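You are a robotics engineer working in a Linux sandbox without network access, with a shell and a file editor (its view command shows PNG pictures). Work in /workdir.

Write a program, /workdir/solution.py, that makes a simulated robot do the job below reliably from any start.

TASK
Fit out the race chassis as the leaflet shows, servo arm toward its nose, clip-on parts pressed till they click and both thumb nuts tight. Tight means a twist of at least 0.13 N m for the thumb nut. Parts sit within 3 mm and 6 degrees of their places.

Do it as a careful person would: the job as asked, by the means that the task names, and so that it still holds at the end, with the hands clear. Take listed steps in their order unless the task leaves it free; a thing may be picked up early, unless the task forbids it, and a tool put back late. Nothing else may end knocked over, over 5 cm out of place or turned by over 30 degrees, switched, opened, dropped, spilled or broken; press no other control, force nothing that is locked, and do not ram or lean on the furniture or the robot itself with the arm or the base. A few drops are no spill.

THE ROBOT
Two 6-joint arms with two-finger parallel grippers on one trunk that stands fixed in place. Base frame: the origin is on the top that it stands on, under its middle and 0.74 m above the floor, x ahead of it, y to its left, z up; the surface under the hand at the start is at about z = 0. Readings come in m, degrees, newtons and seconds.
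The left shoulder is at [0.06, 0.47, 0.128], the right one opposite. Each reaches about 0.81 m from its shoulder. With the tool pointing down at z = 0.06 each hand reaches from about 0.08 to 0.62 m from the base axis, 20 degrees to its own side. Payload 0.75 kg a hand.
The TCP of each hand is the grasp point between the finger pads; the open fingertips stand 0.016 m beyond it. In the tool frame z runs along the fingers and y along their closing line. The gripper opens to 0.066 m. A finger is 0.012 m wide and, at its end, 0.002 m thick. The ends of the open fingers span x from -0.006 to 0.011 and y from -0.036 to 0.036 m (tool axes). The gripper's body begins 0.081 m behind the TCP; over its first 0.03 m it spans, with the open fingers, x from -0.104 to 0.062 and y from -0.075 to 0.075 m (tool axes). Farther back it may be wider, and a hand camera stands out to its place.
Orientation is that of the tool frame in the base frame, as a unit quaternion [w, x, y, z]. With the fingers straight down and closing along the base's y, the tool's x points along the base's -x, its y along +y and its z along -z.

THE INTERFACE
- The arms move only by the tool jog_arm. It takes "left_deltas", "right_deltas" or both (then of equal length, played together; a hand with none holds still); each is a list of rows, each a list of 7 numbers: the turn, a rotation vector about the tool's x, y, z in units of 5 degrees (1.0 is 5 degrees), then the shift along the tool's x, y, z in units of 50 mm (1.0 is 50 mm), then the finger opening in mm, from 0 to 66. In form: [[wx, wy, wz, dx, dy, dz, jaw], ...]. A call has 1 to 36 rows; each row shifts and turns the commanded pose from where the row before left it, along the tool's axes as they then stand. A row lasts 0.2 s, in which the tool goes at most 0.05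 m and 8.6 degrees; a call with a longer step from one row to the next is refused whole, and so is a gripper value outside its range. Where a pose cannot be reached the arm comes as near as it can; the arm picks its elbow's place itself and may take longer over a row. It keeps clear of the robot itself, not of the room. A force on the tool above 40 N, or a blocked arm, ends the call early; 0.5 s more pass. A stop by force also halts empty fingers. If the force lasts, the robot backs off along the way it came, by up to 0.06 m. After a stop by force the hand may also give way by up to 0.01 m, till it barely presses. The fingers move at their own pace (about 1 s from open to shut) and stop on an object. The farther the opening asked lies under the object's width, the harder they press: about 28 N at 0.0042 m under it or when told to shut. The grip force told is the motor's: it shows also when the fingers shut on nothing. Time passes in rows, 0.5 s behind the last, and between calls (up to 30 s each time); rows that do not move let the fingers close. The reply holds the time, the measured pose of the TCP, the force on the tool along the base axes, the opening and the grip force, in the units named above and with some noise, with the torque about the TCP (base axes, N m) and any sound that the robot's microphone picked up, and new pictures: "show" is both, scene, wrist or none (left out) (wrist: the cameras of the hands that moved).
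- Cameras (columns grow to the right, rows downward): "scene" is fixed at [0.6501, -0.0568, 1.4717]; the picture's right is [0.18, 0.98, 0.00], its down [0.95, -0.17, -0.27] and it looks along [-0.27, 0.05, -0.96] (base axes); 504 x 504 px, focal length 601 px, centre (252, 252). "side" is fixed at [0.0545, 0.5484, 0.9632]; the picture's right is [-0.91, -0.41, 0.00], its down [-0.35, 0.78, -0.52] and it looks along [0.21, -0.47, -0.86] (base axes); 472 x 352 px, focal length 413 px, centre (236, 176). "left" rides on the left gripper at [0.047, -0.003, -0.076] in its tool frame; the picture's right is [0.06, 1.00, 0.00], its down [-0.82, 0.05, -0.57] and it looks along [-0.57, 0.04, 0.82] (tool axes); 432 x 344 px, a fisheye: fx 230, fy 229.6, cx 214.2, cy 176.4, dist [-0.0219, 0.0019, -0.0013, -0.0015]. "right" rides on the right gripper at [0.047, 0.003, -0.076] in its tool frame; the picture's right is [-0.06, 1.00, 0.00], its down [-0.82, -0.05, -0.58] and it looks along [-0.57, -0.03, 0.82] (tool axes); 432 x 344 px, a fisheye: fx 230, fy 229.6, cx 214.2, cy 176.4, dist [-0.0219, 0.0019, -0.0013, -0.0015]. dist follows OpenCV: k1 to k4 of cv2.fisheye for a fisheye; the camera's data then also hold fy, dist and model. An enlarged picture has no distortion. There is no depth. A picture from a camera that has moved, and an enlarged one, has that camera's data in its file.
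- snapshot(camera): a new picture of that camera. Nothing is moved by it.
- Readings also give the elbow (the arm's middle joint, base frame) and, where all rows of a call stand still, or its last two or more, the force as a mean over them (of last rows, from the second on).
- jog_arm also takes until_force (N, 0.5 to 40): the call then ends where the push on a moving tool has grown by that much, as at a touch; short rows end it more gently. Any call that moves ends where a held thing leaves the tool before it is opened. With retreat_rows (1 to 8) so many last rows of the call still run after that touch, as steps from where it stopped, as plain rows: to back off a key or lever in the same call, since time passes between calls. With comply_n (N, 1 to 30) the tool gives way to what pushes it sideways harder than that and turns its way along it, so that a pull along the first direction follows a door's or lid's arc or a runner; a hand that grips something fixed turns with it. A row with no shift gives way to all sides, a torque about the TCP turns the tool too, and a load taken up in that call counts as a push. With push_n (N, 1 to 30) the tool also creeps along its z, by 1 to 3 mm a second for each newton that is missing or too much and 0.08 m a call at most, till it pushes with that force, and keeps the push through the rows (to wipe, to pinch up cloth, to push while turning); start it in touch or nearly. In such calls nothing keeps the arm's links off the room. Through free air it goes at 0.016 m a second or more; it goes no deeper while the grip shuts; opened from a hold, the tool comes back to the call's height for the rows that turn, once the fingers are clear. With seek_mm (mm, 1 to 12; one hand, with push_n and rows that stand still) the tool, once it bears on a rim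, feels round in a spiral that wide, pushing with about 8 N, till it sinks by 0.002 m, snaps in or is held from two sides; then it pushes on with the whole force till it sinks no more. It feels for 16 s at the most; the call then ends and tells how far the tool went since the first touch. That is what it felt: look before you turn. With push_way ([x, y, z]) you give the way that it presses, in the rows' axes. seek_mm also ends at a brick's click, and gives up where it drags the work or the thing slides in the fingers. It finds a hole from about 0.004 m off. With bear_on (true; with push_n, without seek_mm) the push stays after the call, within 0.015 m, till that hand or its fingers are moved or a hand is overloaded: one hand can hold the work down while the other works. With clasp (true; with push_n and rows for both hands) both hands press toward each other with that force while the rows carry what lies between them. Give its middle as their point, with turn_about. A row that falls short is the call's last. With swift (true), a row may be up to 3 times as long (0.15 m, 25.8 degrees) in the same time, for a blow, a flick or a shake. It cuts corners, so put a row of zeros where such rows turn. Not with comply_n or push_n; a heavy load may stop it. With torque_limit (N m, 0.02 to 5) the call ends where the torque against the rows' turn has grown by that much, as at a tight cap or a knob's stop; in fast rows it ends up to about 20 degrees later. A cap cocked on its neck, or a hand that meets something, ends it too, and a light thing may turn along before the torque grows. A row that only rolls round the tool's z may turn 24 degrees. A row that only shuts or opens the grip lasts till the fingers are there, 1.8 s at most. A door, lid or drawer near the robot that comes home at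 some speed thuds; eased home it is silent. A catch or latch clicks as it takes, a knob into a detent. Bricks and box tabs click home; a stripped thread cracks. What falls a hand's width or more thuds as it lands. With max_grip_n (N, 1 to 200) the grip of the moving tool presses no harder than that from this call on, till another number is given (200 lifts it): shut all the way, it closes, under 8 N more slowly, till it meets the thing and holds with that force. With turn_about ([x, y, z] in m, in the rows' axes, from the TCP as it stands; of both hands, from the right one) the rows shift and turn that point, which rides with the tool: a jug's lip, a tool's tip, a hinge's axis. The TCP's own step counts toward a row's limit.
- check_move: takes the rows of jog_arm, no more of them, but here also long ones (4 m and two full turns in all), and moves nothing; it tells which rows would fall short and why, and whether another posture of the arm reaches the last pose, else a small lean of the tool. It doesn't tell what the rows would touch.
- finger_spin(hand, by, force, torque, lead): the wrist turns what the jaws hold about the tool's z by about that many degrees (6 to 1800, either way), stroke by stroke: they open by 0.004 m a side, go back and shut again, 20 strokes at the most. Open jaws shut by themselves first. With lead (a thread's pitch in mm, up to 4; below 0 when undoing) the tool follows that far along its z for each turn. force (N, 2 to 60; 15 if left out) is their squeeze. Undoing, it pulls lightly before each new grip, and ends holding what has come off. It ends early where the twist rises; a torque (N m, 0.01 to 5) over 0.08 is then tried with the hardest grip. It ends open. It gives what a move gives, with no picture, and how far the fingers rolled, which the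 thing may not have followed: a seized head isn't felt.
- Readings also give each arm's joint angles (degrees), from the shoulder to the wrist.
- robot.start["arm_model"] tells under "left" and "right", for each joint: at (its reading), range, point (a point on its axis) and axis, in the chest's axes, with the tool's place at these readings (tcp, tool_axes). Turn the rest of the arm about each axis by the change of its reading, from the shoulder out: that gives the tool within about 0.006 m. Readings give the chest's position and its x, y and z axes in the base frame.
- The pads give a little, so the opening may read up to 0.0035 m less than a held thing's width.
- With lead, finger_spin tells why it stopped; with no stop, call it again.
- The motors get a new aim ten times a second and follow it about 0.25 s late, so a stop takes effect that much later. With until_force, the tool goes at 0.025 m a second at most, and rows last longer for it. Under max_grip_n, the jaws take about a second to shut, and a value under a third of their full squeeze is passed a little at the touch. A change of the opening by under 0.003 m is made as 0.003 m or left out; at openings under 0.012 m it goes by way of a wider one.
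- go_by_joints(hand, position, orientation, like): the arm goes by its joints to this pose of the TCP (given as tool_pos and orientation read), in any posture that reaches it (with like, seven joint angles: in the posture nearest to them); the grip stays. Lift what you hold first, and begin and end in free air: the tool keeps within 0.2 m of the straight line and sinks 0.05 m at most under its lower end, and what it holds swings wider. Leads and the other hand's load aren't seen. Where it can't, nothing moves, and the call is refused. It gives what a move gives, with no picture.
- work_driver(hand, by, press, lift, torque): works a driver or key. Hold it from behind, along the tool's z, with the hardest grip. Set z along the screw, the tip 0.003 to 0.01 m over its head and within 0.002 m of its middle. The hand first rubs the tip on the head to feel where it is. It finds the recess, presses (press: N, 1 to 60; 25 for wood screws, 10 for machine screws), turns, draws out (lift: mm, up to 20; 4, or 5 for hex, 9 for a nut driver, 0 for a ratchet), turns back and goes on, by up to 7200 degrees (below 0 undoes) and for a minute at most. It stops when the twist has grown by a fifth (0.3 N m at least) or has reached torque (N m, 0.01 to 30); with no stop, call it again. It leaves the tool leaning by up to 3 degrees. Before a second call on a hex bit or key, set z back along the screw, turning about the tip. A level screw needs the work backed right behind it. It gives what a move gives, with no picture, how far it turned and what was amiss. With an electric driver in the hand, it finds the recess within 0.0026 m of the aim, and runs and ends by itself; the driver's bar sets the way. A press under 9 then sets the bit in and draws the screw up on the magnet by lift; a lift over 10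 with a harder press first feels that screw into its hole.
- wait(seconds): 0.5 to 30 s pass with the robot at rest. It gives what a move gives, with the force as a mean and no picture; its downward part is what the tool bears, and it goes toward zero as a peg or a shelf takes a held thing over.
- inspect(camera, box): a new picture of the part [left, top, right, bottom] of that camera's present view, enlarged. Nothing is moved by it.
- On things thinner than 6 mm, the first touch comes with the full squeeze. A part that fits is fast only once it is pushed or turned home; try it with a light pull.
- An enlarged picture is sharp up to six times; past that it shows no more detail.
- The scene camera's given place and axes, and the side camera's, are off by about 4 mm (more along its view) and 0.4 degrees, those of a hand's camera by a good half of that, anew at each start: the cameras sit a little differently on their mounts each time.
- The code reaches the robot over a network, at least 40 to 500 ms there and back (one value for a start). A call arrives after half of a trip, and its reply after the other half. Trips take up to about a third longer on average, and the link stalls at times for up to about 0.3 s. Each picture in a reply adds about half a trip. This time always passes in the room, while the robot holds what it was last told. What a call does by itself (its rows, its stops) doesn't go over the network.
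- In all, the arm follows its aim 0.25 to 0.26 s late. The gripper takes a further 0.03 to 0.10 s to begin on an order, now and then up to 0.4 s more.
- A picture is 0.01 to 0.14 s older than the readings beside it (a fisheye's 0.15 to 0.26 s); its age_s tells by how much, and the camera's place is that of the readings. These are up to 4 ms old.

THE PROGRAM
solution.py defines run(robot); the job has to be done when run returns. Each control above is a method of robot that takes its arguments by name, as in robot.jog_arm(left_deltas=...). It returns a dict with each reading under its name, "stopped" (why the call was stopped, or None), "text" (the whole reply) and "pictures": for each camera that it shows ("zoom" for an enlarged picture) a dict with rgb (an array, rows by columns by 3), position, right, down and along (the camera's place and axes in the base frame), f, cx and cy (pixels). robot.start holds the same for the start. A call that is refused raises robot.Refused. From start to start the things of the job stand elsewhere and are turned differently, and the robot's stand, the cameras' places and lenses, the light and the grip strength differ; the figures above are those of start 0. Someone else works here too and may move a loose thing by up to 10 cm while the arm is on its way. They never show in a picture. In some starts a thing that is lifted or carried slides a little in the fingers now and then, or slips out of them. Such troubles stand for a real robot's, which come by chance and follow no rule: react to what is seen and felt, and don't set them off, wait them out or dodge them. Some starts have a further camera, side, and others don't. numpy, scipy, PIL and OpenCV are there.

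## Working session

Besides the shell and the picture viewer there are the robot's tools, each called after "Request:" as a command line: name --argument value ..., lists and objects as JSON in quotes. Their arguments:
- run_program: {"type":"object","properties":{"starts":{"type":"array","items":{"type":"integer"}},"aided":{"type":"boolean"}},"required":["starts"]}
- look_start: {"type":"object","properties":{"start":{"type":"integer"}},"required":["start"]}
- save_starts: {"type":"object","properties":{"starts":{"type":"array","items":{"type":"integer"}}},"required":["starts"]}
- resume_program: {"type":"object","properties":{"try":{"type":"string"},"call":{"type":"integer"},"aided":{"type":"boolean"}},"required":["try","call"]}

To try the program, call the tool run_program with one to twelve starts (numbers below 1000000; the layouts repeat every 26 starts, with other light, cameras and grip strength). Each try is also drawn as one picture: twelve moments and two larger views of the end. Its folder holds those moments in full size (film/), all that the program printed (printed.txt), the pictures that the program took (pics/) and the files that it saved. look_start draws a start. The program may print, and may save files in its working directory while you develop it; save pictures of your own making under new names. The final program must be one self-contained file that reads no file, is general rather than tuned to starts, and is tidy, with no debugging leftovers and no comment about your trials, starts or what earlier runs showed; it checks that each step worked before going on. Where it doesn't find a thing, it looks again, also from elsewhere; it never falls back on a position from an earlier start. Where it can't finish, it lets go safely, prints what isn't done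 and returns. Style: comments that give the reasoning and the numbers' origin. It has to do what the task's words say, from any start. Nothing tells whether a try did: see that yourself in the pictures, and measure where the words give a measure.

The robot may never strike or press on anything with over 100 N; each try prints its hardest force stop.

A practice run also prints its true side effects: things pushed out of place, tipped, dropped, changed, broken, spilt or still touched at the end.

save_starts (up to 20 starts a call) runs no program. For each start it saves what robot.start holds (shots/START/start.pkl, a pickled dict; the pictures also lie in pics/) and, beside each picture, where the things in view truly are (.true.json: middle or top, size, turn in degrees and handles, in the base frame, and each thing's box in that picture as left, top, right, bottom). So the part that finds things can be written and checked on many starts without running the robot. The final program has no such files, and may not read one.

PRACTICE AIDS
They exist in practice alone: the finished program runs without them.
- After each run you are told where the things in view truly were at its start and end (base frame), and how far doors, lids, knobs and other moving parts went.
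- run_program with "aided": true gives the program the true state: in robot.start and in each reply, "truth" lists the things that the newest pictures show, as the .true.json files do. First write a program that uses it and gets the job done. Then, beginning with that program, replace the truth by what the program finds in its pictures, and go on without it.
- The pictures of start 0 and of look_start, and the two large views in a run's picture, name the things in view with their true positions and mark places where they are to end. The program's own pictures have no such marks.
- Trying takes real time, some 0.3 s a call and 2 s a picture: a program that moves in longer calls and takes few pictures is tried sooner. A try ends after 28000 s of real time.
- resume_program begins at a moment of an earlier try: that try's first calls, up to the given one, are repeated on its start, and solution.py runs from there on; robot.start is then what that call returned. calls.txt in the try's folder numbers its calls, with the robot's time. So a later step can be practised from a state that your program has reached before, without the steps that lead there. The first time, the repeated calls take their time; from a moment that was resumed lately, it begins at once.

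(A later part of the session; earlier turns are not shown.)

View /workdir/pics/m.png

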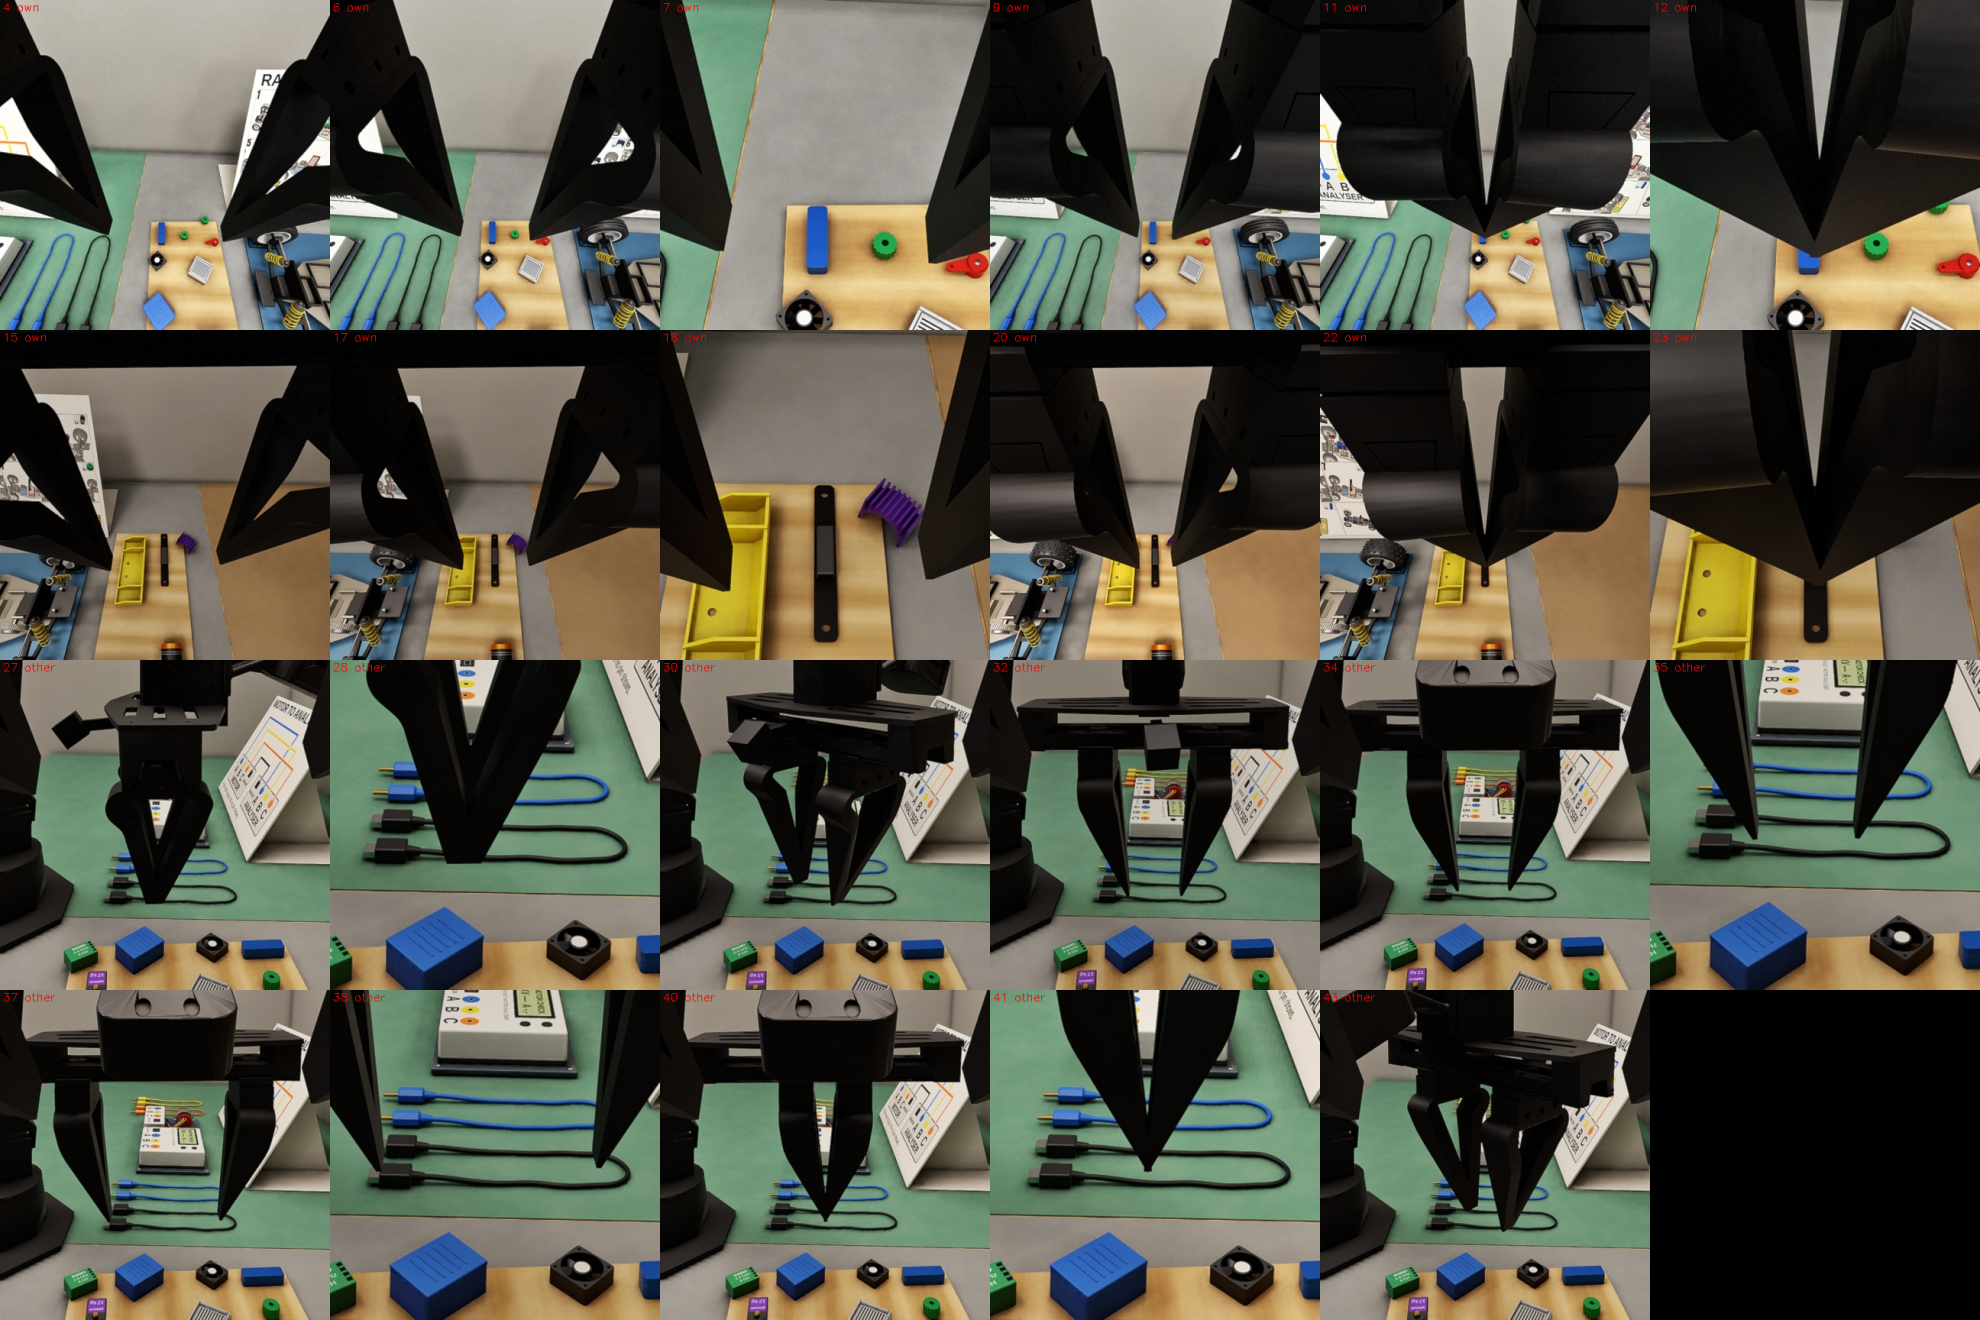

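```bash
cd /workdir && ls -la && cat base0.py && ls runs src pics
```

```text
total 120
drwxr-xr-x  7 agent agent  4096 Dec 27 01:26 .
drwxr-xr-x 22 root  root   4096 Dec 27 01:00 ..
-rw-r--r--  1 agent agent  1956 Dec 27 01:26 armfit.py
-rw-r--r--  1 agent agent  4559 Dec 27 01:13 base0.py
-rw-r--r--  1 agent agent  9722 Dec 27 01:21 ch0.pkl
-rw-r--r--  1 agent agent 10477 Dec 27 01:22 ch1.pkl
-rw-r--r--  1 agent agent 12064 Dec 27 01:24 ch2.pkl
-rw-r--r--  1 agent agent  4428 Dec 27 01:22 dev.py
-rw-r--r--  1 agent agent  3368 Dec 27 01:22 fit_chassis.py
drwxr-xr-x  2 agent agent  4096 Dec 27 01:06 pics
drwxr-xr-x 10 agent agent  4096 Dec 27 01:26 runs
drwxr-xr-x 31 agent agent  4096 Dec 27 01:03 shots
-rw-r--r--  1 agent agent   539 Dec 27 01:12 showlog.py
-rw-r--r--  1 agent agent  5370 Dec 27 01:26 solution.py
drwxr-xr-x  2 agent agent  4096 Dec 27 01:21 src
drwxr-xr-x  3 agent agent  4096 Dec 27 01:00 start0
-rw-r--r--  1 agent agent  1015 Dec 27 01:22 t1.py
-rw-r--r--  1 agent agent   562 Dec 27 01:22 t2.py
-rw-r--r--  1 agent agent  2199 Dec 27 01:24 t3.py
-rw-r--r--  1 agent agent  1145 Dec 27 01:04 tools.py
import numpy as np, pickle
from scipy.spatial.transform import Rotation as Rot
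np.set_printoptions(precision=4,suppress=True,linewidth=200)
def R_of(q): return Rot.from_quat([q[1],q[2],q[3],q[0]]).as_matrix()
def rv(v): return Rot.from_rotvec(v).as_matrix()
def Rx(a): return rv([np.radians(a),0,0])
def Ry(a): return rv([0,np.radians(a),0])
def Rz(a): return rv([0,0,np.radians(a)])
def down(yaw, pitch=0): return Rz(yaw)@Ry(180-pitch)
SG={'left':-1,'right':1}
def fk(h,q):
    s=SG[h];p=np.array([0.06,-0.47*s,0.128])
    R=Rz(s*q[0])@Ry(q[1]);p=p+R@[0.05955,0,0.3]
    R=R@Ry(q[3]);p=p+R@[0,0,0.3]
    R=R@Rz(s*q[4])@Ry(q[5])@Rz(s*q[6])
    return p+R@[0,0,0.1998],R
def ik(h,p,R):
    s=SG[h];w=np.array(p)-R[:,2]*0.1998-[0.06,-0.47*s,0.128]
    a=np.degrees(np.arctan2(w[1],w[0]));d=np.linalg.norm(w);L=np.hypot(0.05955,0.3);o=np.degrees(np.arctan2(0.05955,0.3))
    if d>L+0.3: return None
    e=np.degrees(np.arccos((d*d-L*L-0.09)/(0.6*L)))
    q2=np.degrees(np.arctan2(np.hypot(w[0],w[1]),w[2])-np.arccos((d*d+L*L-0.09)/(2*d*L)))-o
    q4=e+o
    M=(Rz(a)@Ry(q2+q4)).T@R
    e=Rot.from_matrix(M).as_euler('ZYZ',degrees=True)
    return np.array([s*a,q2,0,q4,s*e[0],e[1],s*e[2]])
def ok(h,p,R):
    q=ik(h,p,R)
    return q is not None and -100<q[1]<68 and 22<q[3]<170 and abs(q[4])<100 and 10<q[5]<124 and abs(q[6])<170
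def rows(p0,R0,p1,R1,jaw,step=0.04):
    r=Rot.from_matrix(R0.T@R1).as_rotvec()
    n=int(max(1,np.ceil(np.linalg.norm(p1-p0)/step),np.ceil(np.degrees(np.linalg.norm(r))/8)))
    out=[];R=R0
    for i in range(n):
        d=R.T@(p1-p0)/n
        out.append([float(v) for v in list(np.degrees(r/n)/5)+list(d/0.05)+[jaw]]); R=R@rv(r/n)
    return out
def proj(c,P):
    d=np.array(P)-c['position'];x,y,z=d@c['right'],d@c['down'],d@c['along']
    if 'dist' not in c: return np.array([c['cx']+c['f']*x/z,c['cy']+c['f']*y/z]),np.linalg.norm(d)
    r=np.hypot(x,y);th=np.arctan2(r,z);k=c['dist']
    td=th*(1+k[0]*th**2+k[1]*th**4+k[2]*th**6+k[3]*th**8)
    return np.array([c['cx']+c['f']*td*x/r,c['cy']+c['fy']*td*y/r]),np.linalg.norm(d)
class X:
    def __init__(s,robot):
        s.r=robot;s.s=robot.start;s.cam=dict(robot.start['pictures']);s.log=[('start',robot.start)]
        s.cmd={h:s.pose(h) for h in SG}
    def pose(s,h): return np.array(s.s[h+'_tool_pos']),R_of(s.s[h+'_orientation'])
    def call(s,name,tag='',**k):
        r=getattr(s.r,name)(**k);s.log.append((name,tag,k,r))
        if 'clock' in r: s.s=r
        if r.get('stopped'): print('STOP',tag,r['stopped'])
        return r
    def go(s,h,p,R,jaw=66,tag='',hold=0,**k):
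        rr=rows(*s.cmd[h],np.array(p),R,jaw)+[[0,0,0,0,0,0,jaw]]*hold
        for i in range(0,len(rr),36): s.call('jog_arm',tag,**{h+'_deltas':rr[i:i+36]},**k)
        s.cmd[h]=(np.array(p),R)
    def goj(s,h,p,R,jaw=66,tag='',hold=0):
        q0=ik(h,*s.cmd[h]);q1=ik(h,p,R);p0=s.cmd[h][0];n=1
        while True:
            W=[]
            for t in np.linspace(0,1,n+1):
                a,b=fk(h,q0+(q1-q0)*t);W.append((a,b))
            if all(np.linalg.norm(a[0]-b[0])<0.045 and np.linalg.norm(Rot.from_matrix(a[1].T@b[1]).as_rotvec())<np.radians(8.3) for a,b in zip(W,W[1:])): break
            n+=1
        rr=[[float(v) for v in list(np.degrees(Rot.from_matrix(a[1].T@b[1]).as_rotvec())/5)+list(a[1].T@(b[0]-a[0])/0.05)+[jaw]] for a,b in zip(W,W[1:])]+[[0,0,0,0,0,0,jaw]]*hold
        for i in range(0,len(rr),36):
            r=s.call('jog_arm',tag,**{h+'_deltas':rr[i:i+36]})
            if 'out of reach' in r['text'] or r['stopped']: s.save();raise Exception(r['text'])
        s.cmd[h]=(np.array(p),R)
    def snap(s,h,tag=''):
        s.cam[h]=s.call('snapshot',tag,camera=h)['pictures'][h];return s.cam[h]
    def camnow(s,h):
        c=dict(s.r.start['pictures'][h])
        if h in SG:
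            p0,R0=np.array(s.r.start[h+'_tool_pos']),R_of(s.r.start[h+'_orientation']);p,R=s.pose(h)
            c['position']=p+R@R0.T@(c['position']-p0)
            for k in('right','down','along'): c[k]=R@R0.T@c[k]
        return c
    def zoom(s,h,P,size,tag=''):
        c=s.camnow(h);u,d=proj(c,P);H,W=c['rgb'].shape[:2];w=min(H/2,max(W/12,c['f']*size/2/d))
        u=np.clip(u,[w,w],[W-w,H-w])
        return s.call('inspect',tag,camera=h,box=[int(u[0]-w),int(u[1]-w),int(u[0]+w),int(u[1]+w)])['pictures']['zoom']
    def viewpose(s,P,yaw,pitch,dist,off=12):
        R=down(yaw,pitch);a=np.radians(35-off)
        al=R@np.array([-np.sin(a),0,np.cos(a)])
        return np.array(P)-al*dist-R@np.array([0.047,0,-0.076]),R
    def save(s): pickle.dump(s.log,open('log.pkl','wb'))
pics:
leaflet.png
m.png
m2.png

runs:
003_start0
004_start0
005_start0
006_start3
007_start2
008_start0
009_start4
010_start4

src:
a_geometry.py
b_shapes.py
c_models.py
d_vision.py
```

```bash
cd /workdir && cat src/a_geometry.py src/b_shapes.py src/c_models.py src/d_vision.py
```

```text
import itertools
import math

import cv2
import numpy as np
from scipy.spatial.transform import Rotation

# ----------------------------------------------------------------------------
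# Poses: 4 x 4 matrices. Lengths are in mm and angles in degrees throughout.
# ----------------------------------------------------------------------------

X, Y, Z = np.eye(3)


def unit(v):
    v = np.asarray(v, float)
    return v / np.maximum(np.linalg.norm(v, axis=-1, keepdims=True), 1e-12)


def pose(rotation=None, place=(0, 0, 0)):
    T = np.eye(4)
    if rotation is not None:
        T[:3, :3] = rotation
    T[:3, 3] = place
    return T


def shift(x=0.0, y=0.0, z=0.0):
    return pose(place=(x, y, z))


def turn(vector):
    """The pose that turns about this vector by its length."""
    return pose(cv2.Rodrigues(np.radians(np.asarray(vector, float)))[0])


def turn_of(T):
    return Rotation.from_matrix(T[:3, :3]).as_rotvec(degrees=True)


def inv(T):
    return pose(T[:3, :3].T, -T[:3, :3].T @ T[:3, 3])


def apply(T, points):
    return np.asarray(points, float) @ T[:3, :3].T + T[:3, 3]


def nudge(T, step, about):
    """T, turned by step[:3] about a point and shifted by step[3:], both in outer axes."""
    return shift(*(about + step[3:])) @ turn(step[:3]) @ shift(*-about) @ T


def gap(T, T0, point=(0, 0, 0)):
    """The step that takes T0 to T, about a point that is given in their own frame."""
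    return np.r_[turn_of(T @ inv(T0)), apply(T, point) - apply(T0, point)]


def angle(a, b):
    return math.degrees(math.acos(np.clip(unit(a) @ unit(b), -1, 1)))


def wrap(degrees, period=360):
    return (degrees + period / 2) % period - period / 2


def length(v):
    return float(np.linalg.norm(v))


# ----------------------------------------------------------------------------
# Shapes: convex solids and flat marks, with points sampled along their edges.
# ----------------------------------------------------------------------------

def rect(x, y, corner=0.0, at=(0, 0)):
    """Outline of a rectangle, x by y, with rounded corners."""
    steps = (0, 22.5, 45, 67.5, 90) if corner else (45,)
    return np.array([[at[0] + sx * (x / 2 - corner) + corner * math.cos(math.radians(90 * k + a)),
                      at[1] + sy * (y / 2 - corner) + corner * math.sin(math.radians(90 * k + a))]
                     for k, (sx, sy) in enumerate([(1, 1), (-1, 1), (-1, -1), (1, -1)])
                     for a in steps])


def disc(diameter, at=(0, 0), sides=24):
    a = (np.arange(sides) + 0.5) * 2 * np.pi / sides
    return np.c_[np.cos(a), np.sin(a)] * diameter / (1 + math.cos(np.pi / sides)) + at


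def ring(outline, level, axis=2):
    """An outline laid across an axis: (x, y) across z, (y, z) across x, (x, z) across y."""
    return np.insert(np.asarray(outline, float), axis, level, axis=1)


class Solid:
    """The convex body between two rings of corners, grown by a rounding radius."""

    def __init__(self, low, high, colour, rounding=0.0, edges='ends sides'):
        self.colour, self.rounding, self.creased = colour, rounding, 'outline' not in edges
        self.corners = np.r_[low, high]
        middle = self.corners.mean(0)
        low2, high2 = np.roll(low, -1, 0), np.roll(high, -1, 0)
        self.faces = [low, high] + list(np.stack([low, low2, high2, high], 1))
        normals = unit([np.cross(f - f[0], np.roll(f, -1, 0) - f[0]).sum(0) for f in self.faces])
        anchors = np.array([f.mean(0) for f in self.faces])
        normals *= np.sign(((anchors - middle) * normals).sum(1))[:, None]
        self.planes = np.c_[normals, (normals * anchors).sum(1) + rounding]
        self.edges = []
        for k, side in enumerate(normals[2:]):
            if 'ends' in edges or 'low' in edges:
                self.edges.append((low[k], low2[k], side, normals[0]))
            if 'ends' in edges or 'high' in edges:
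                self.edges.append((high[k], high2[k], side, normals[1]))
            if 'sides' in edges:
                self.edges.append((low[k], high[k], side, normals[2:][k - 1]))


class Mark:
    """A flat patch on a face: a label, a stripe, the mouth of a hole."""

    def __init__(self, corners, normal, colour):
        self.colour, self.rounding, self.planes, self.creased = colour, 0.0, None, True
        self.corners = corners
        self.faces, self.normal = [corners], np.asarray(normal, float)
        self.edges = [(a, b, self.normal, self.normal)
                      for a, b in zip(corners, np.roll(corners, -1, 0))]


def prism(outline, low, high, colour, axis=2, edges='ends sides'):
    return Solid(ring(outline, low, axis), ring(outline, high, axis), colour, edges=edges)


def box(x, y, low, high, colour, at=(0, 0), rounding=0.0, edges='ends sides'):
    outline = rect(x - 2 * rounding, y - 2 * rounding, at=at)
    return Solid(ring(outline, low + rounding), ring(outline, high - rounding), colour,
                 rounding, edges)


def mark(outline, level, colour, axis=2, facing=1):
    return Mark(ring(outline, level, axis), np.eye(3)[axis] * facing, colour)


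class Shape:
    """A rigid set of solids and marks."""

    def __init__(self, pieces, spacing=1.5):
        self.pieces = pieces
        self.solids = [p for p in pieces if p.planes is not None]
        self.planes = np.concatenate([s.planes for s in self.solids])
        self.first_plane = np.cumsum([0] + [len(s.planes) for s in self.solids[:-1]])
        self.corners = np.concatenate([s.corners + s.rounding * np.sign(s.corners - s.corners.mean(0))
                                       for s in self.solids])
        self.middle = (self.corners.min(0) + self.corners.max(0)) / 2
        self.radius = np.linalg.norm(self.corners - self.middle, axis=1).max()
        rows = []
        for index, piece in enumerate(pieces):
            centre = piece.corners.mean(0)
            for a, b, n1, n2 in piece.edges:
                count = self.samples_on(a, b, spacing)
                along = unit(b - a)
                out = (a + b) / 2 - centre if piece.planes is None else n1 + n2
                out = unit(out - along * (out @ along))
                share = min(1.0, length(b - a) / spacing)
                for t in (np.arange(count) + 0.5) / count:
                    rows.append(np.r_[a + t * (b - a), along, n1, n2, out,
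                                      piece.rounding, share, index])
        rows = np.array(rows).reshape(-1, 18)
        self.point, self.along, self.n1, self.n2, self.out = np.split(rows[:, :15], 5, axis=1)
        self.rounding, self.share, self.piece = rows[:, 15], rows[:, 16], rows[:, 17].astype(int)
        self.is_mark = np.array([p.planes is None for p in pieces])[self.piece]
        self.colour = np.array([p.colour for p in pieces])[self.piece]
        # Facets that meet at under 25 degrees stand for a round face, which has no crease.
        self.sharp = self.is_mark | ((self.n1 * self.n2).sum(1) < math.cos(math.radians(25)))
        self.sharp &= np.array([p.creased for p in pieces])[self.piece]

    @staticmethod
    def samples_on(a, b, spacing):
        return max(1, round(length(b - a) / spacing))

    def spans(self, eye, points, grow=0.0):
        """Where the rays from eye (0) to points (1) enter and leave each solid."""
        planes = self.planes.astype(np.float32)
        rate = (points - eye).astype(np.float32) @ planes[:, :3].T
        rate[np.abs(rate) < 1e-9] = 1e-9
        t = (planes[:, 3] + np.float32(grow) - planes[:, :3] @ eye.astype(np.float32)) / rate
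        return (np.maximum.reduceat(np.where(rate < 0, t, 0), self.first_plane, axis=1),
                np.minimum.reduceat(np.where(rate > 0, t, 9), self.first_plane, axis=1))

    def hides(self, eye, points, grow=-0.15):
        enter, leave = self.spans(eye, points, grow)
        return ((enter < leave) & (enter < 1)).any(1)

    def distance(self, points):
        """Distance of points from the shape; a little short of the truth off its edges."""
        over = points @ self.planes[:, :3].T - self.planes[:, 3]
        return np.maximum.reduceat(over, self.first_plane, axis=1).min(1)

    def edge_points(self, eye, which):
        """The chosen samples as seen from eye: place, outward way, is outline, faces the eye."""
        sight = unit(eye - self.point[which])
        out, along = self.out[which], self.along[which]
        c1, c2 = (self.n1[which] * sight).sum(1), (self.n2[which] * sight).sum(1)
        outline = (c1 > 0) != (c2 > 0)
        across = unit(np.cross(along, sight))
        across *= np.where((across * out).sum(1) < 0, -1, 1)[:, None]
        # The outline of a rounded edge lies where the line of sight grazes it.
        place = self.point[which] + self.rounding[which, None] * np.where(outline[:, None], across, out)
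        # A crease next to a face that is seen edge-on can't be told from the outline.
        crease = self.sharp[which] & (np.minimum(c1, c2) > 0.12)
        return place, across, outline, outline | crease


# The way the colour (red, green, blue) must change on leaving a face of each kind.
LEAVING = {
    'any': (0, 0, 0), 'dark': (1, 1, 1), 'white': (-1, -1, -1), 'plate': (-1, 0, 0),
    'metal': (0, 0, 0), 'red': (-1, 2, 0), 'green': (2, -1, 0), 'blue': (2, 0, -1),
    'yellow': (0, -1, 2), 'purple': (0, 1, 0), 'orange': (-1, 0, 1), 'brass': (-1, 0, 1),
}
# ----------------------------------------------------------------------------
# Fitting shapes to pictures
# ----------------------------------------------------------------------------

class Picture:
    """An enlarged picture, and the pose of its camera in some working frame."""

    def __init__(self, data, frame):
        self.rgb, self.f, self.frame = data['rgb'], data['f'], frame
        self.centre = np.array([data['cx'], data['cy']]) - 0.5
        self.size = self.rgb.shape[1::-1]
        self._slopes = {}

    def project(self, points):
        local = apply(inv(self.frame), points)
        return local[..., :2] / np.maximum(local[..., 2:], 1.0) * self.f + self.centre

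    def ray(self, pixel):
        pixel = np.asarray(pixel, float)
        local = np.concatenate([(pixel - self.centre) / self.f, np.ones_like(pixel[..., :1])], -1)
        return unit(local) @ self.frame[:3, :3].T

    def holds(self, pixels, margin=3):
        return ((pixels >= margin) & (pixels < np.subtract(self.size, margin + 1))).all(-1)

    def slopes(self, blur):
        """Colour slopes to the right and downward, in grey levels for a whole step."""
        if blur not in self._slopes:
            smooth = cv2.GaussianBlur(self.rgb.astype(np.float32), (0, 0), blur)
            gain = math.hypot(blur, 0.8) * math.sqrt(2 * math.pi) / 8
            self._slopes[blur] = [cv2.Sobel(smooth, cv2.CV_32F, dx, 1 - dx, scale=gain)
                                  for dx in (1, 0)]
        return self._slopes[blur]


def sample(image, pixels):
    pixels = pixels.astype(np.float32)
    return cv2.remap(image, pixels[..., 0], pixels[..., 1], cv2.INTER_LINEAR)


def visible_edges(shape, T, picture, others=(), stride=1):
    """Indices of the edge samples that the picture should show; others: (shape, pose) in the way."""
    eye = apply(inv(T), picture.frame[:3, 3])
    which = np.arange(0, len(shape.point), stride)
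    place, _, _, faces = shape.edge_points(eye, which)
    keep = faces & picture.holds(picture.project(apply(T, place)))
    which, place = which[keep], place[keep]
    keep = ~shape.hides(eye, place + unit(eye - place) * 0.3)
    for other, at in others:
        to_other = inv(at) @ T
        keep[keep] = ~other.hides(apply(to_other, eye), apply(to_other, place[keep]), grow=0.6)
    return which[keep]


class Edges:
    """The edges that a picture shows within reach (pixels) of a shape's edge samples."""

    def __init__(self, shape, T, picture, which, reach):
        eye = picture.frame[:3, 3]
        place, across, self.outline, _ = shape.edge_points(apply(inv(T), eye), which)
        place, across = apply(T, place), across @ T[:3, :3].T
        self.pixel = picture.project(place)
        along = unit(picture.project(place + 0.1 * shape.along[which] @ T[:3, :3].T) - self.pixel)
        self.normal = along[:, ::-1] * (1, -1)
        outward = ((picture.project(place + 0.1 * across) - self.pixel) * self.normal).sum(1)
        self.normal *= np.where(outward < 0, -1, 1)[:, None]
        # Pixels across the edge for each degree of turn about the middle and each mm of shift.
        push = across * (np.abs(outward) / 0.1)[:, None]
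        self.rates = np.c_[np.cross(place - apply(T, shape.middle), push) * math.radians(1), push]
        self.share = shape.share[which]

        blur = 0.8 if reach < 7 else 1.4 if reach < 16 else 2.2
        step = blur / 0.8 * 0.75
        offsets = np.arange(-math.ceil(reach / step) - 1, math.ceil(reach / step) + 2) * step
        line = self.pixel[:, None] + offsets[:, None] * self.normal[:, None]
        right, down = (sample(s, line) for s in picture.slopes(blur))
        nx, ny = self.normal[:, 0, None, None], self.normal[:, 1, None, None]
        rise, skew = right * nx + down * ny, right * ny - down * nx
        # Steps that run more than 30 degrees off the edge's own way belong to something else.
        size = np.sqrt(np.maximum((rise ** 2).mean(2) - 3 * (skew ** 2).mean(2), 0))
        wanted = np.array([LEAVING[c] for c in shape.colour[which]])
        wanted *= (self.outline | shape.is_mark[which])[:, None]
        size *= np.where((rise * wanted[:, None]).sum(2) < 0, 0.25, 1)
        before, size, after = size[:, :-2], size[:, 1:-1], size[:, 2:]
        peak = (size > before) & (size >= after) & picture.holds(line[:, 1:-1], 2)
        bend = np.minimum(before + after - 2 * size, -1e-6)
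        self.offset = offsets[1:-1] + np.clip((before - after) / (2 * bend), -1, 1) * step
        # Grain stays under 5 grey levels; from about 30 on a step is surely an edge.
        self.strength = peak * size ** 2 / (size ** 2 + 18 ** 2) * (size > 4)
        self.strength *= np.sqrt(size / np.maximum(size.max(1, keepdims=True), 1))

    def match(self, moved, spread):
        """Each sample's likely offset and its weight, were the samples moved so far."""
        near = self.strength * np.exp(-0.5 * ((self.offset - moved[:, None]) / spread) ** 2)
        total = near.sum(1)
        return (near * self.offset).sum(1) / (total + 1e-9), self.share * total / (total + 0.1)


class Fit:
    def __init__(self, T, information, support, count):
        self.T, self.information, self.support, self.count = T, information, support, count


def fit(shape, T, pictures, reach, doubt, others=(), prior=None, stride=1, least=2.5):
    """Moves a shape from T onto the edges in the pictures.

    doubt: how far off (3 turns, 3 shifts) the prior pose may be; the prior is T if not given.
    """
    prior = T if prior is None else prior
    stiffness = np.diag(1 / np.square(doubt))
    information, support, count = np.zeros((6, 6)), 0.0, 0
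    while True:
        sets = [Edges(shape, T, p, which, reach) for p in pictures
                for which in [visible_edges(shape, T, p, others, stride)] if len(which)]
        if not sets:
            return Fit(T, np.zeros((6, 6)), 0.0, 0)
        away, step = gap(T, prior, shape.middle), np.zeros(6)
        for spread in np.geomspace(reach / 2, max(reach / 4.5, 0.7), 8):
            information, pull = np.zeros((6, 6)), np.zeros(6)
            for edges in sets:
                offset, weight = edges.match(edges.rates @ step, spread)
                # Neighbouring samples err alike, so each counts as if it were 3 spreads off.
                weighted = edges.rates.T * weight * stride / (3 * spread) ** 2
                information += weighted @ edges.rates
                pull += weighted @ offset
            step = np.linalg.solve(information + stiffness, pull - stiffness @ away)
        T = nudge(T, step, apply(T, shape.middle))
        if reach <= least:
            count = sum(e.share.sum() for e in sets)
            support = sum(e.match(e.rates @ step, 0.8)[1].sum() for e in sets) / count
            return Fit(T, information, support, count * stride)
        reach = max(least, reach * 0.6)


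def slide(shape, T, picture, reach, others=(), stride=3):
    """The shift in pixels, up to reach, that lays a shape's edges best onto the picture's."""
    which = visible_edges(shape, T, picture, others, stride)
    if not len(which):
        return np.zeros(2), 0.0
    edges = Edges(shape, T, picture, which, 1)
    steps = np.arange(-reach, reach + 1, 3.0)
    shifts = np.stack(np.meshgrid(steps, steps), -1).reshape(-1, 2)
    right, down = (sample(s, edges.pixel[:, None] + shifts) for s in picture.slopes(2.2))
    nx, ny = edges.normal[:, 0, None, None], edges.normal[:, 1, None, None]
    rise, skew = right * nx + down * ny, right * ny - down * nx
    size = np.maximum((rise ** 2).mean(2) - 3 * (skew ** 2).mean(2), 0)
    wanted = np.array([LEAVING[c] for c in shape.colour[which]])
    wanted *= (edges.outline | shape.is_mark[which])[:, None]
    size *= (rise * wanted[:, None]).sum(2) >= 0
    score = edges.share @ (size / (size + 30 ** 2)) / edges.share.sum()
    return shifts[score.argmax()], score.max()


def swing(T, picture, point, pixels):
    """T, swung about the camera so that a point of the working frame moves by so many pixels."""
    eye = picture.frame[:3, 3]
    a, b = unit(point - eye), picture.ray(picture.project(point) + pixels)
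    return nudge(T, np.r_[unit(np.cross(a, b)) * angle(a, b), 0, 0, 0], eye)
```

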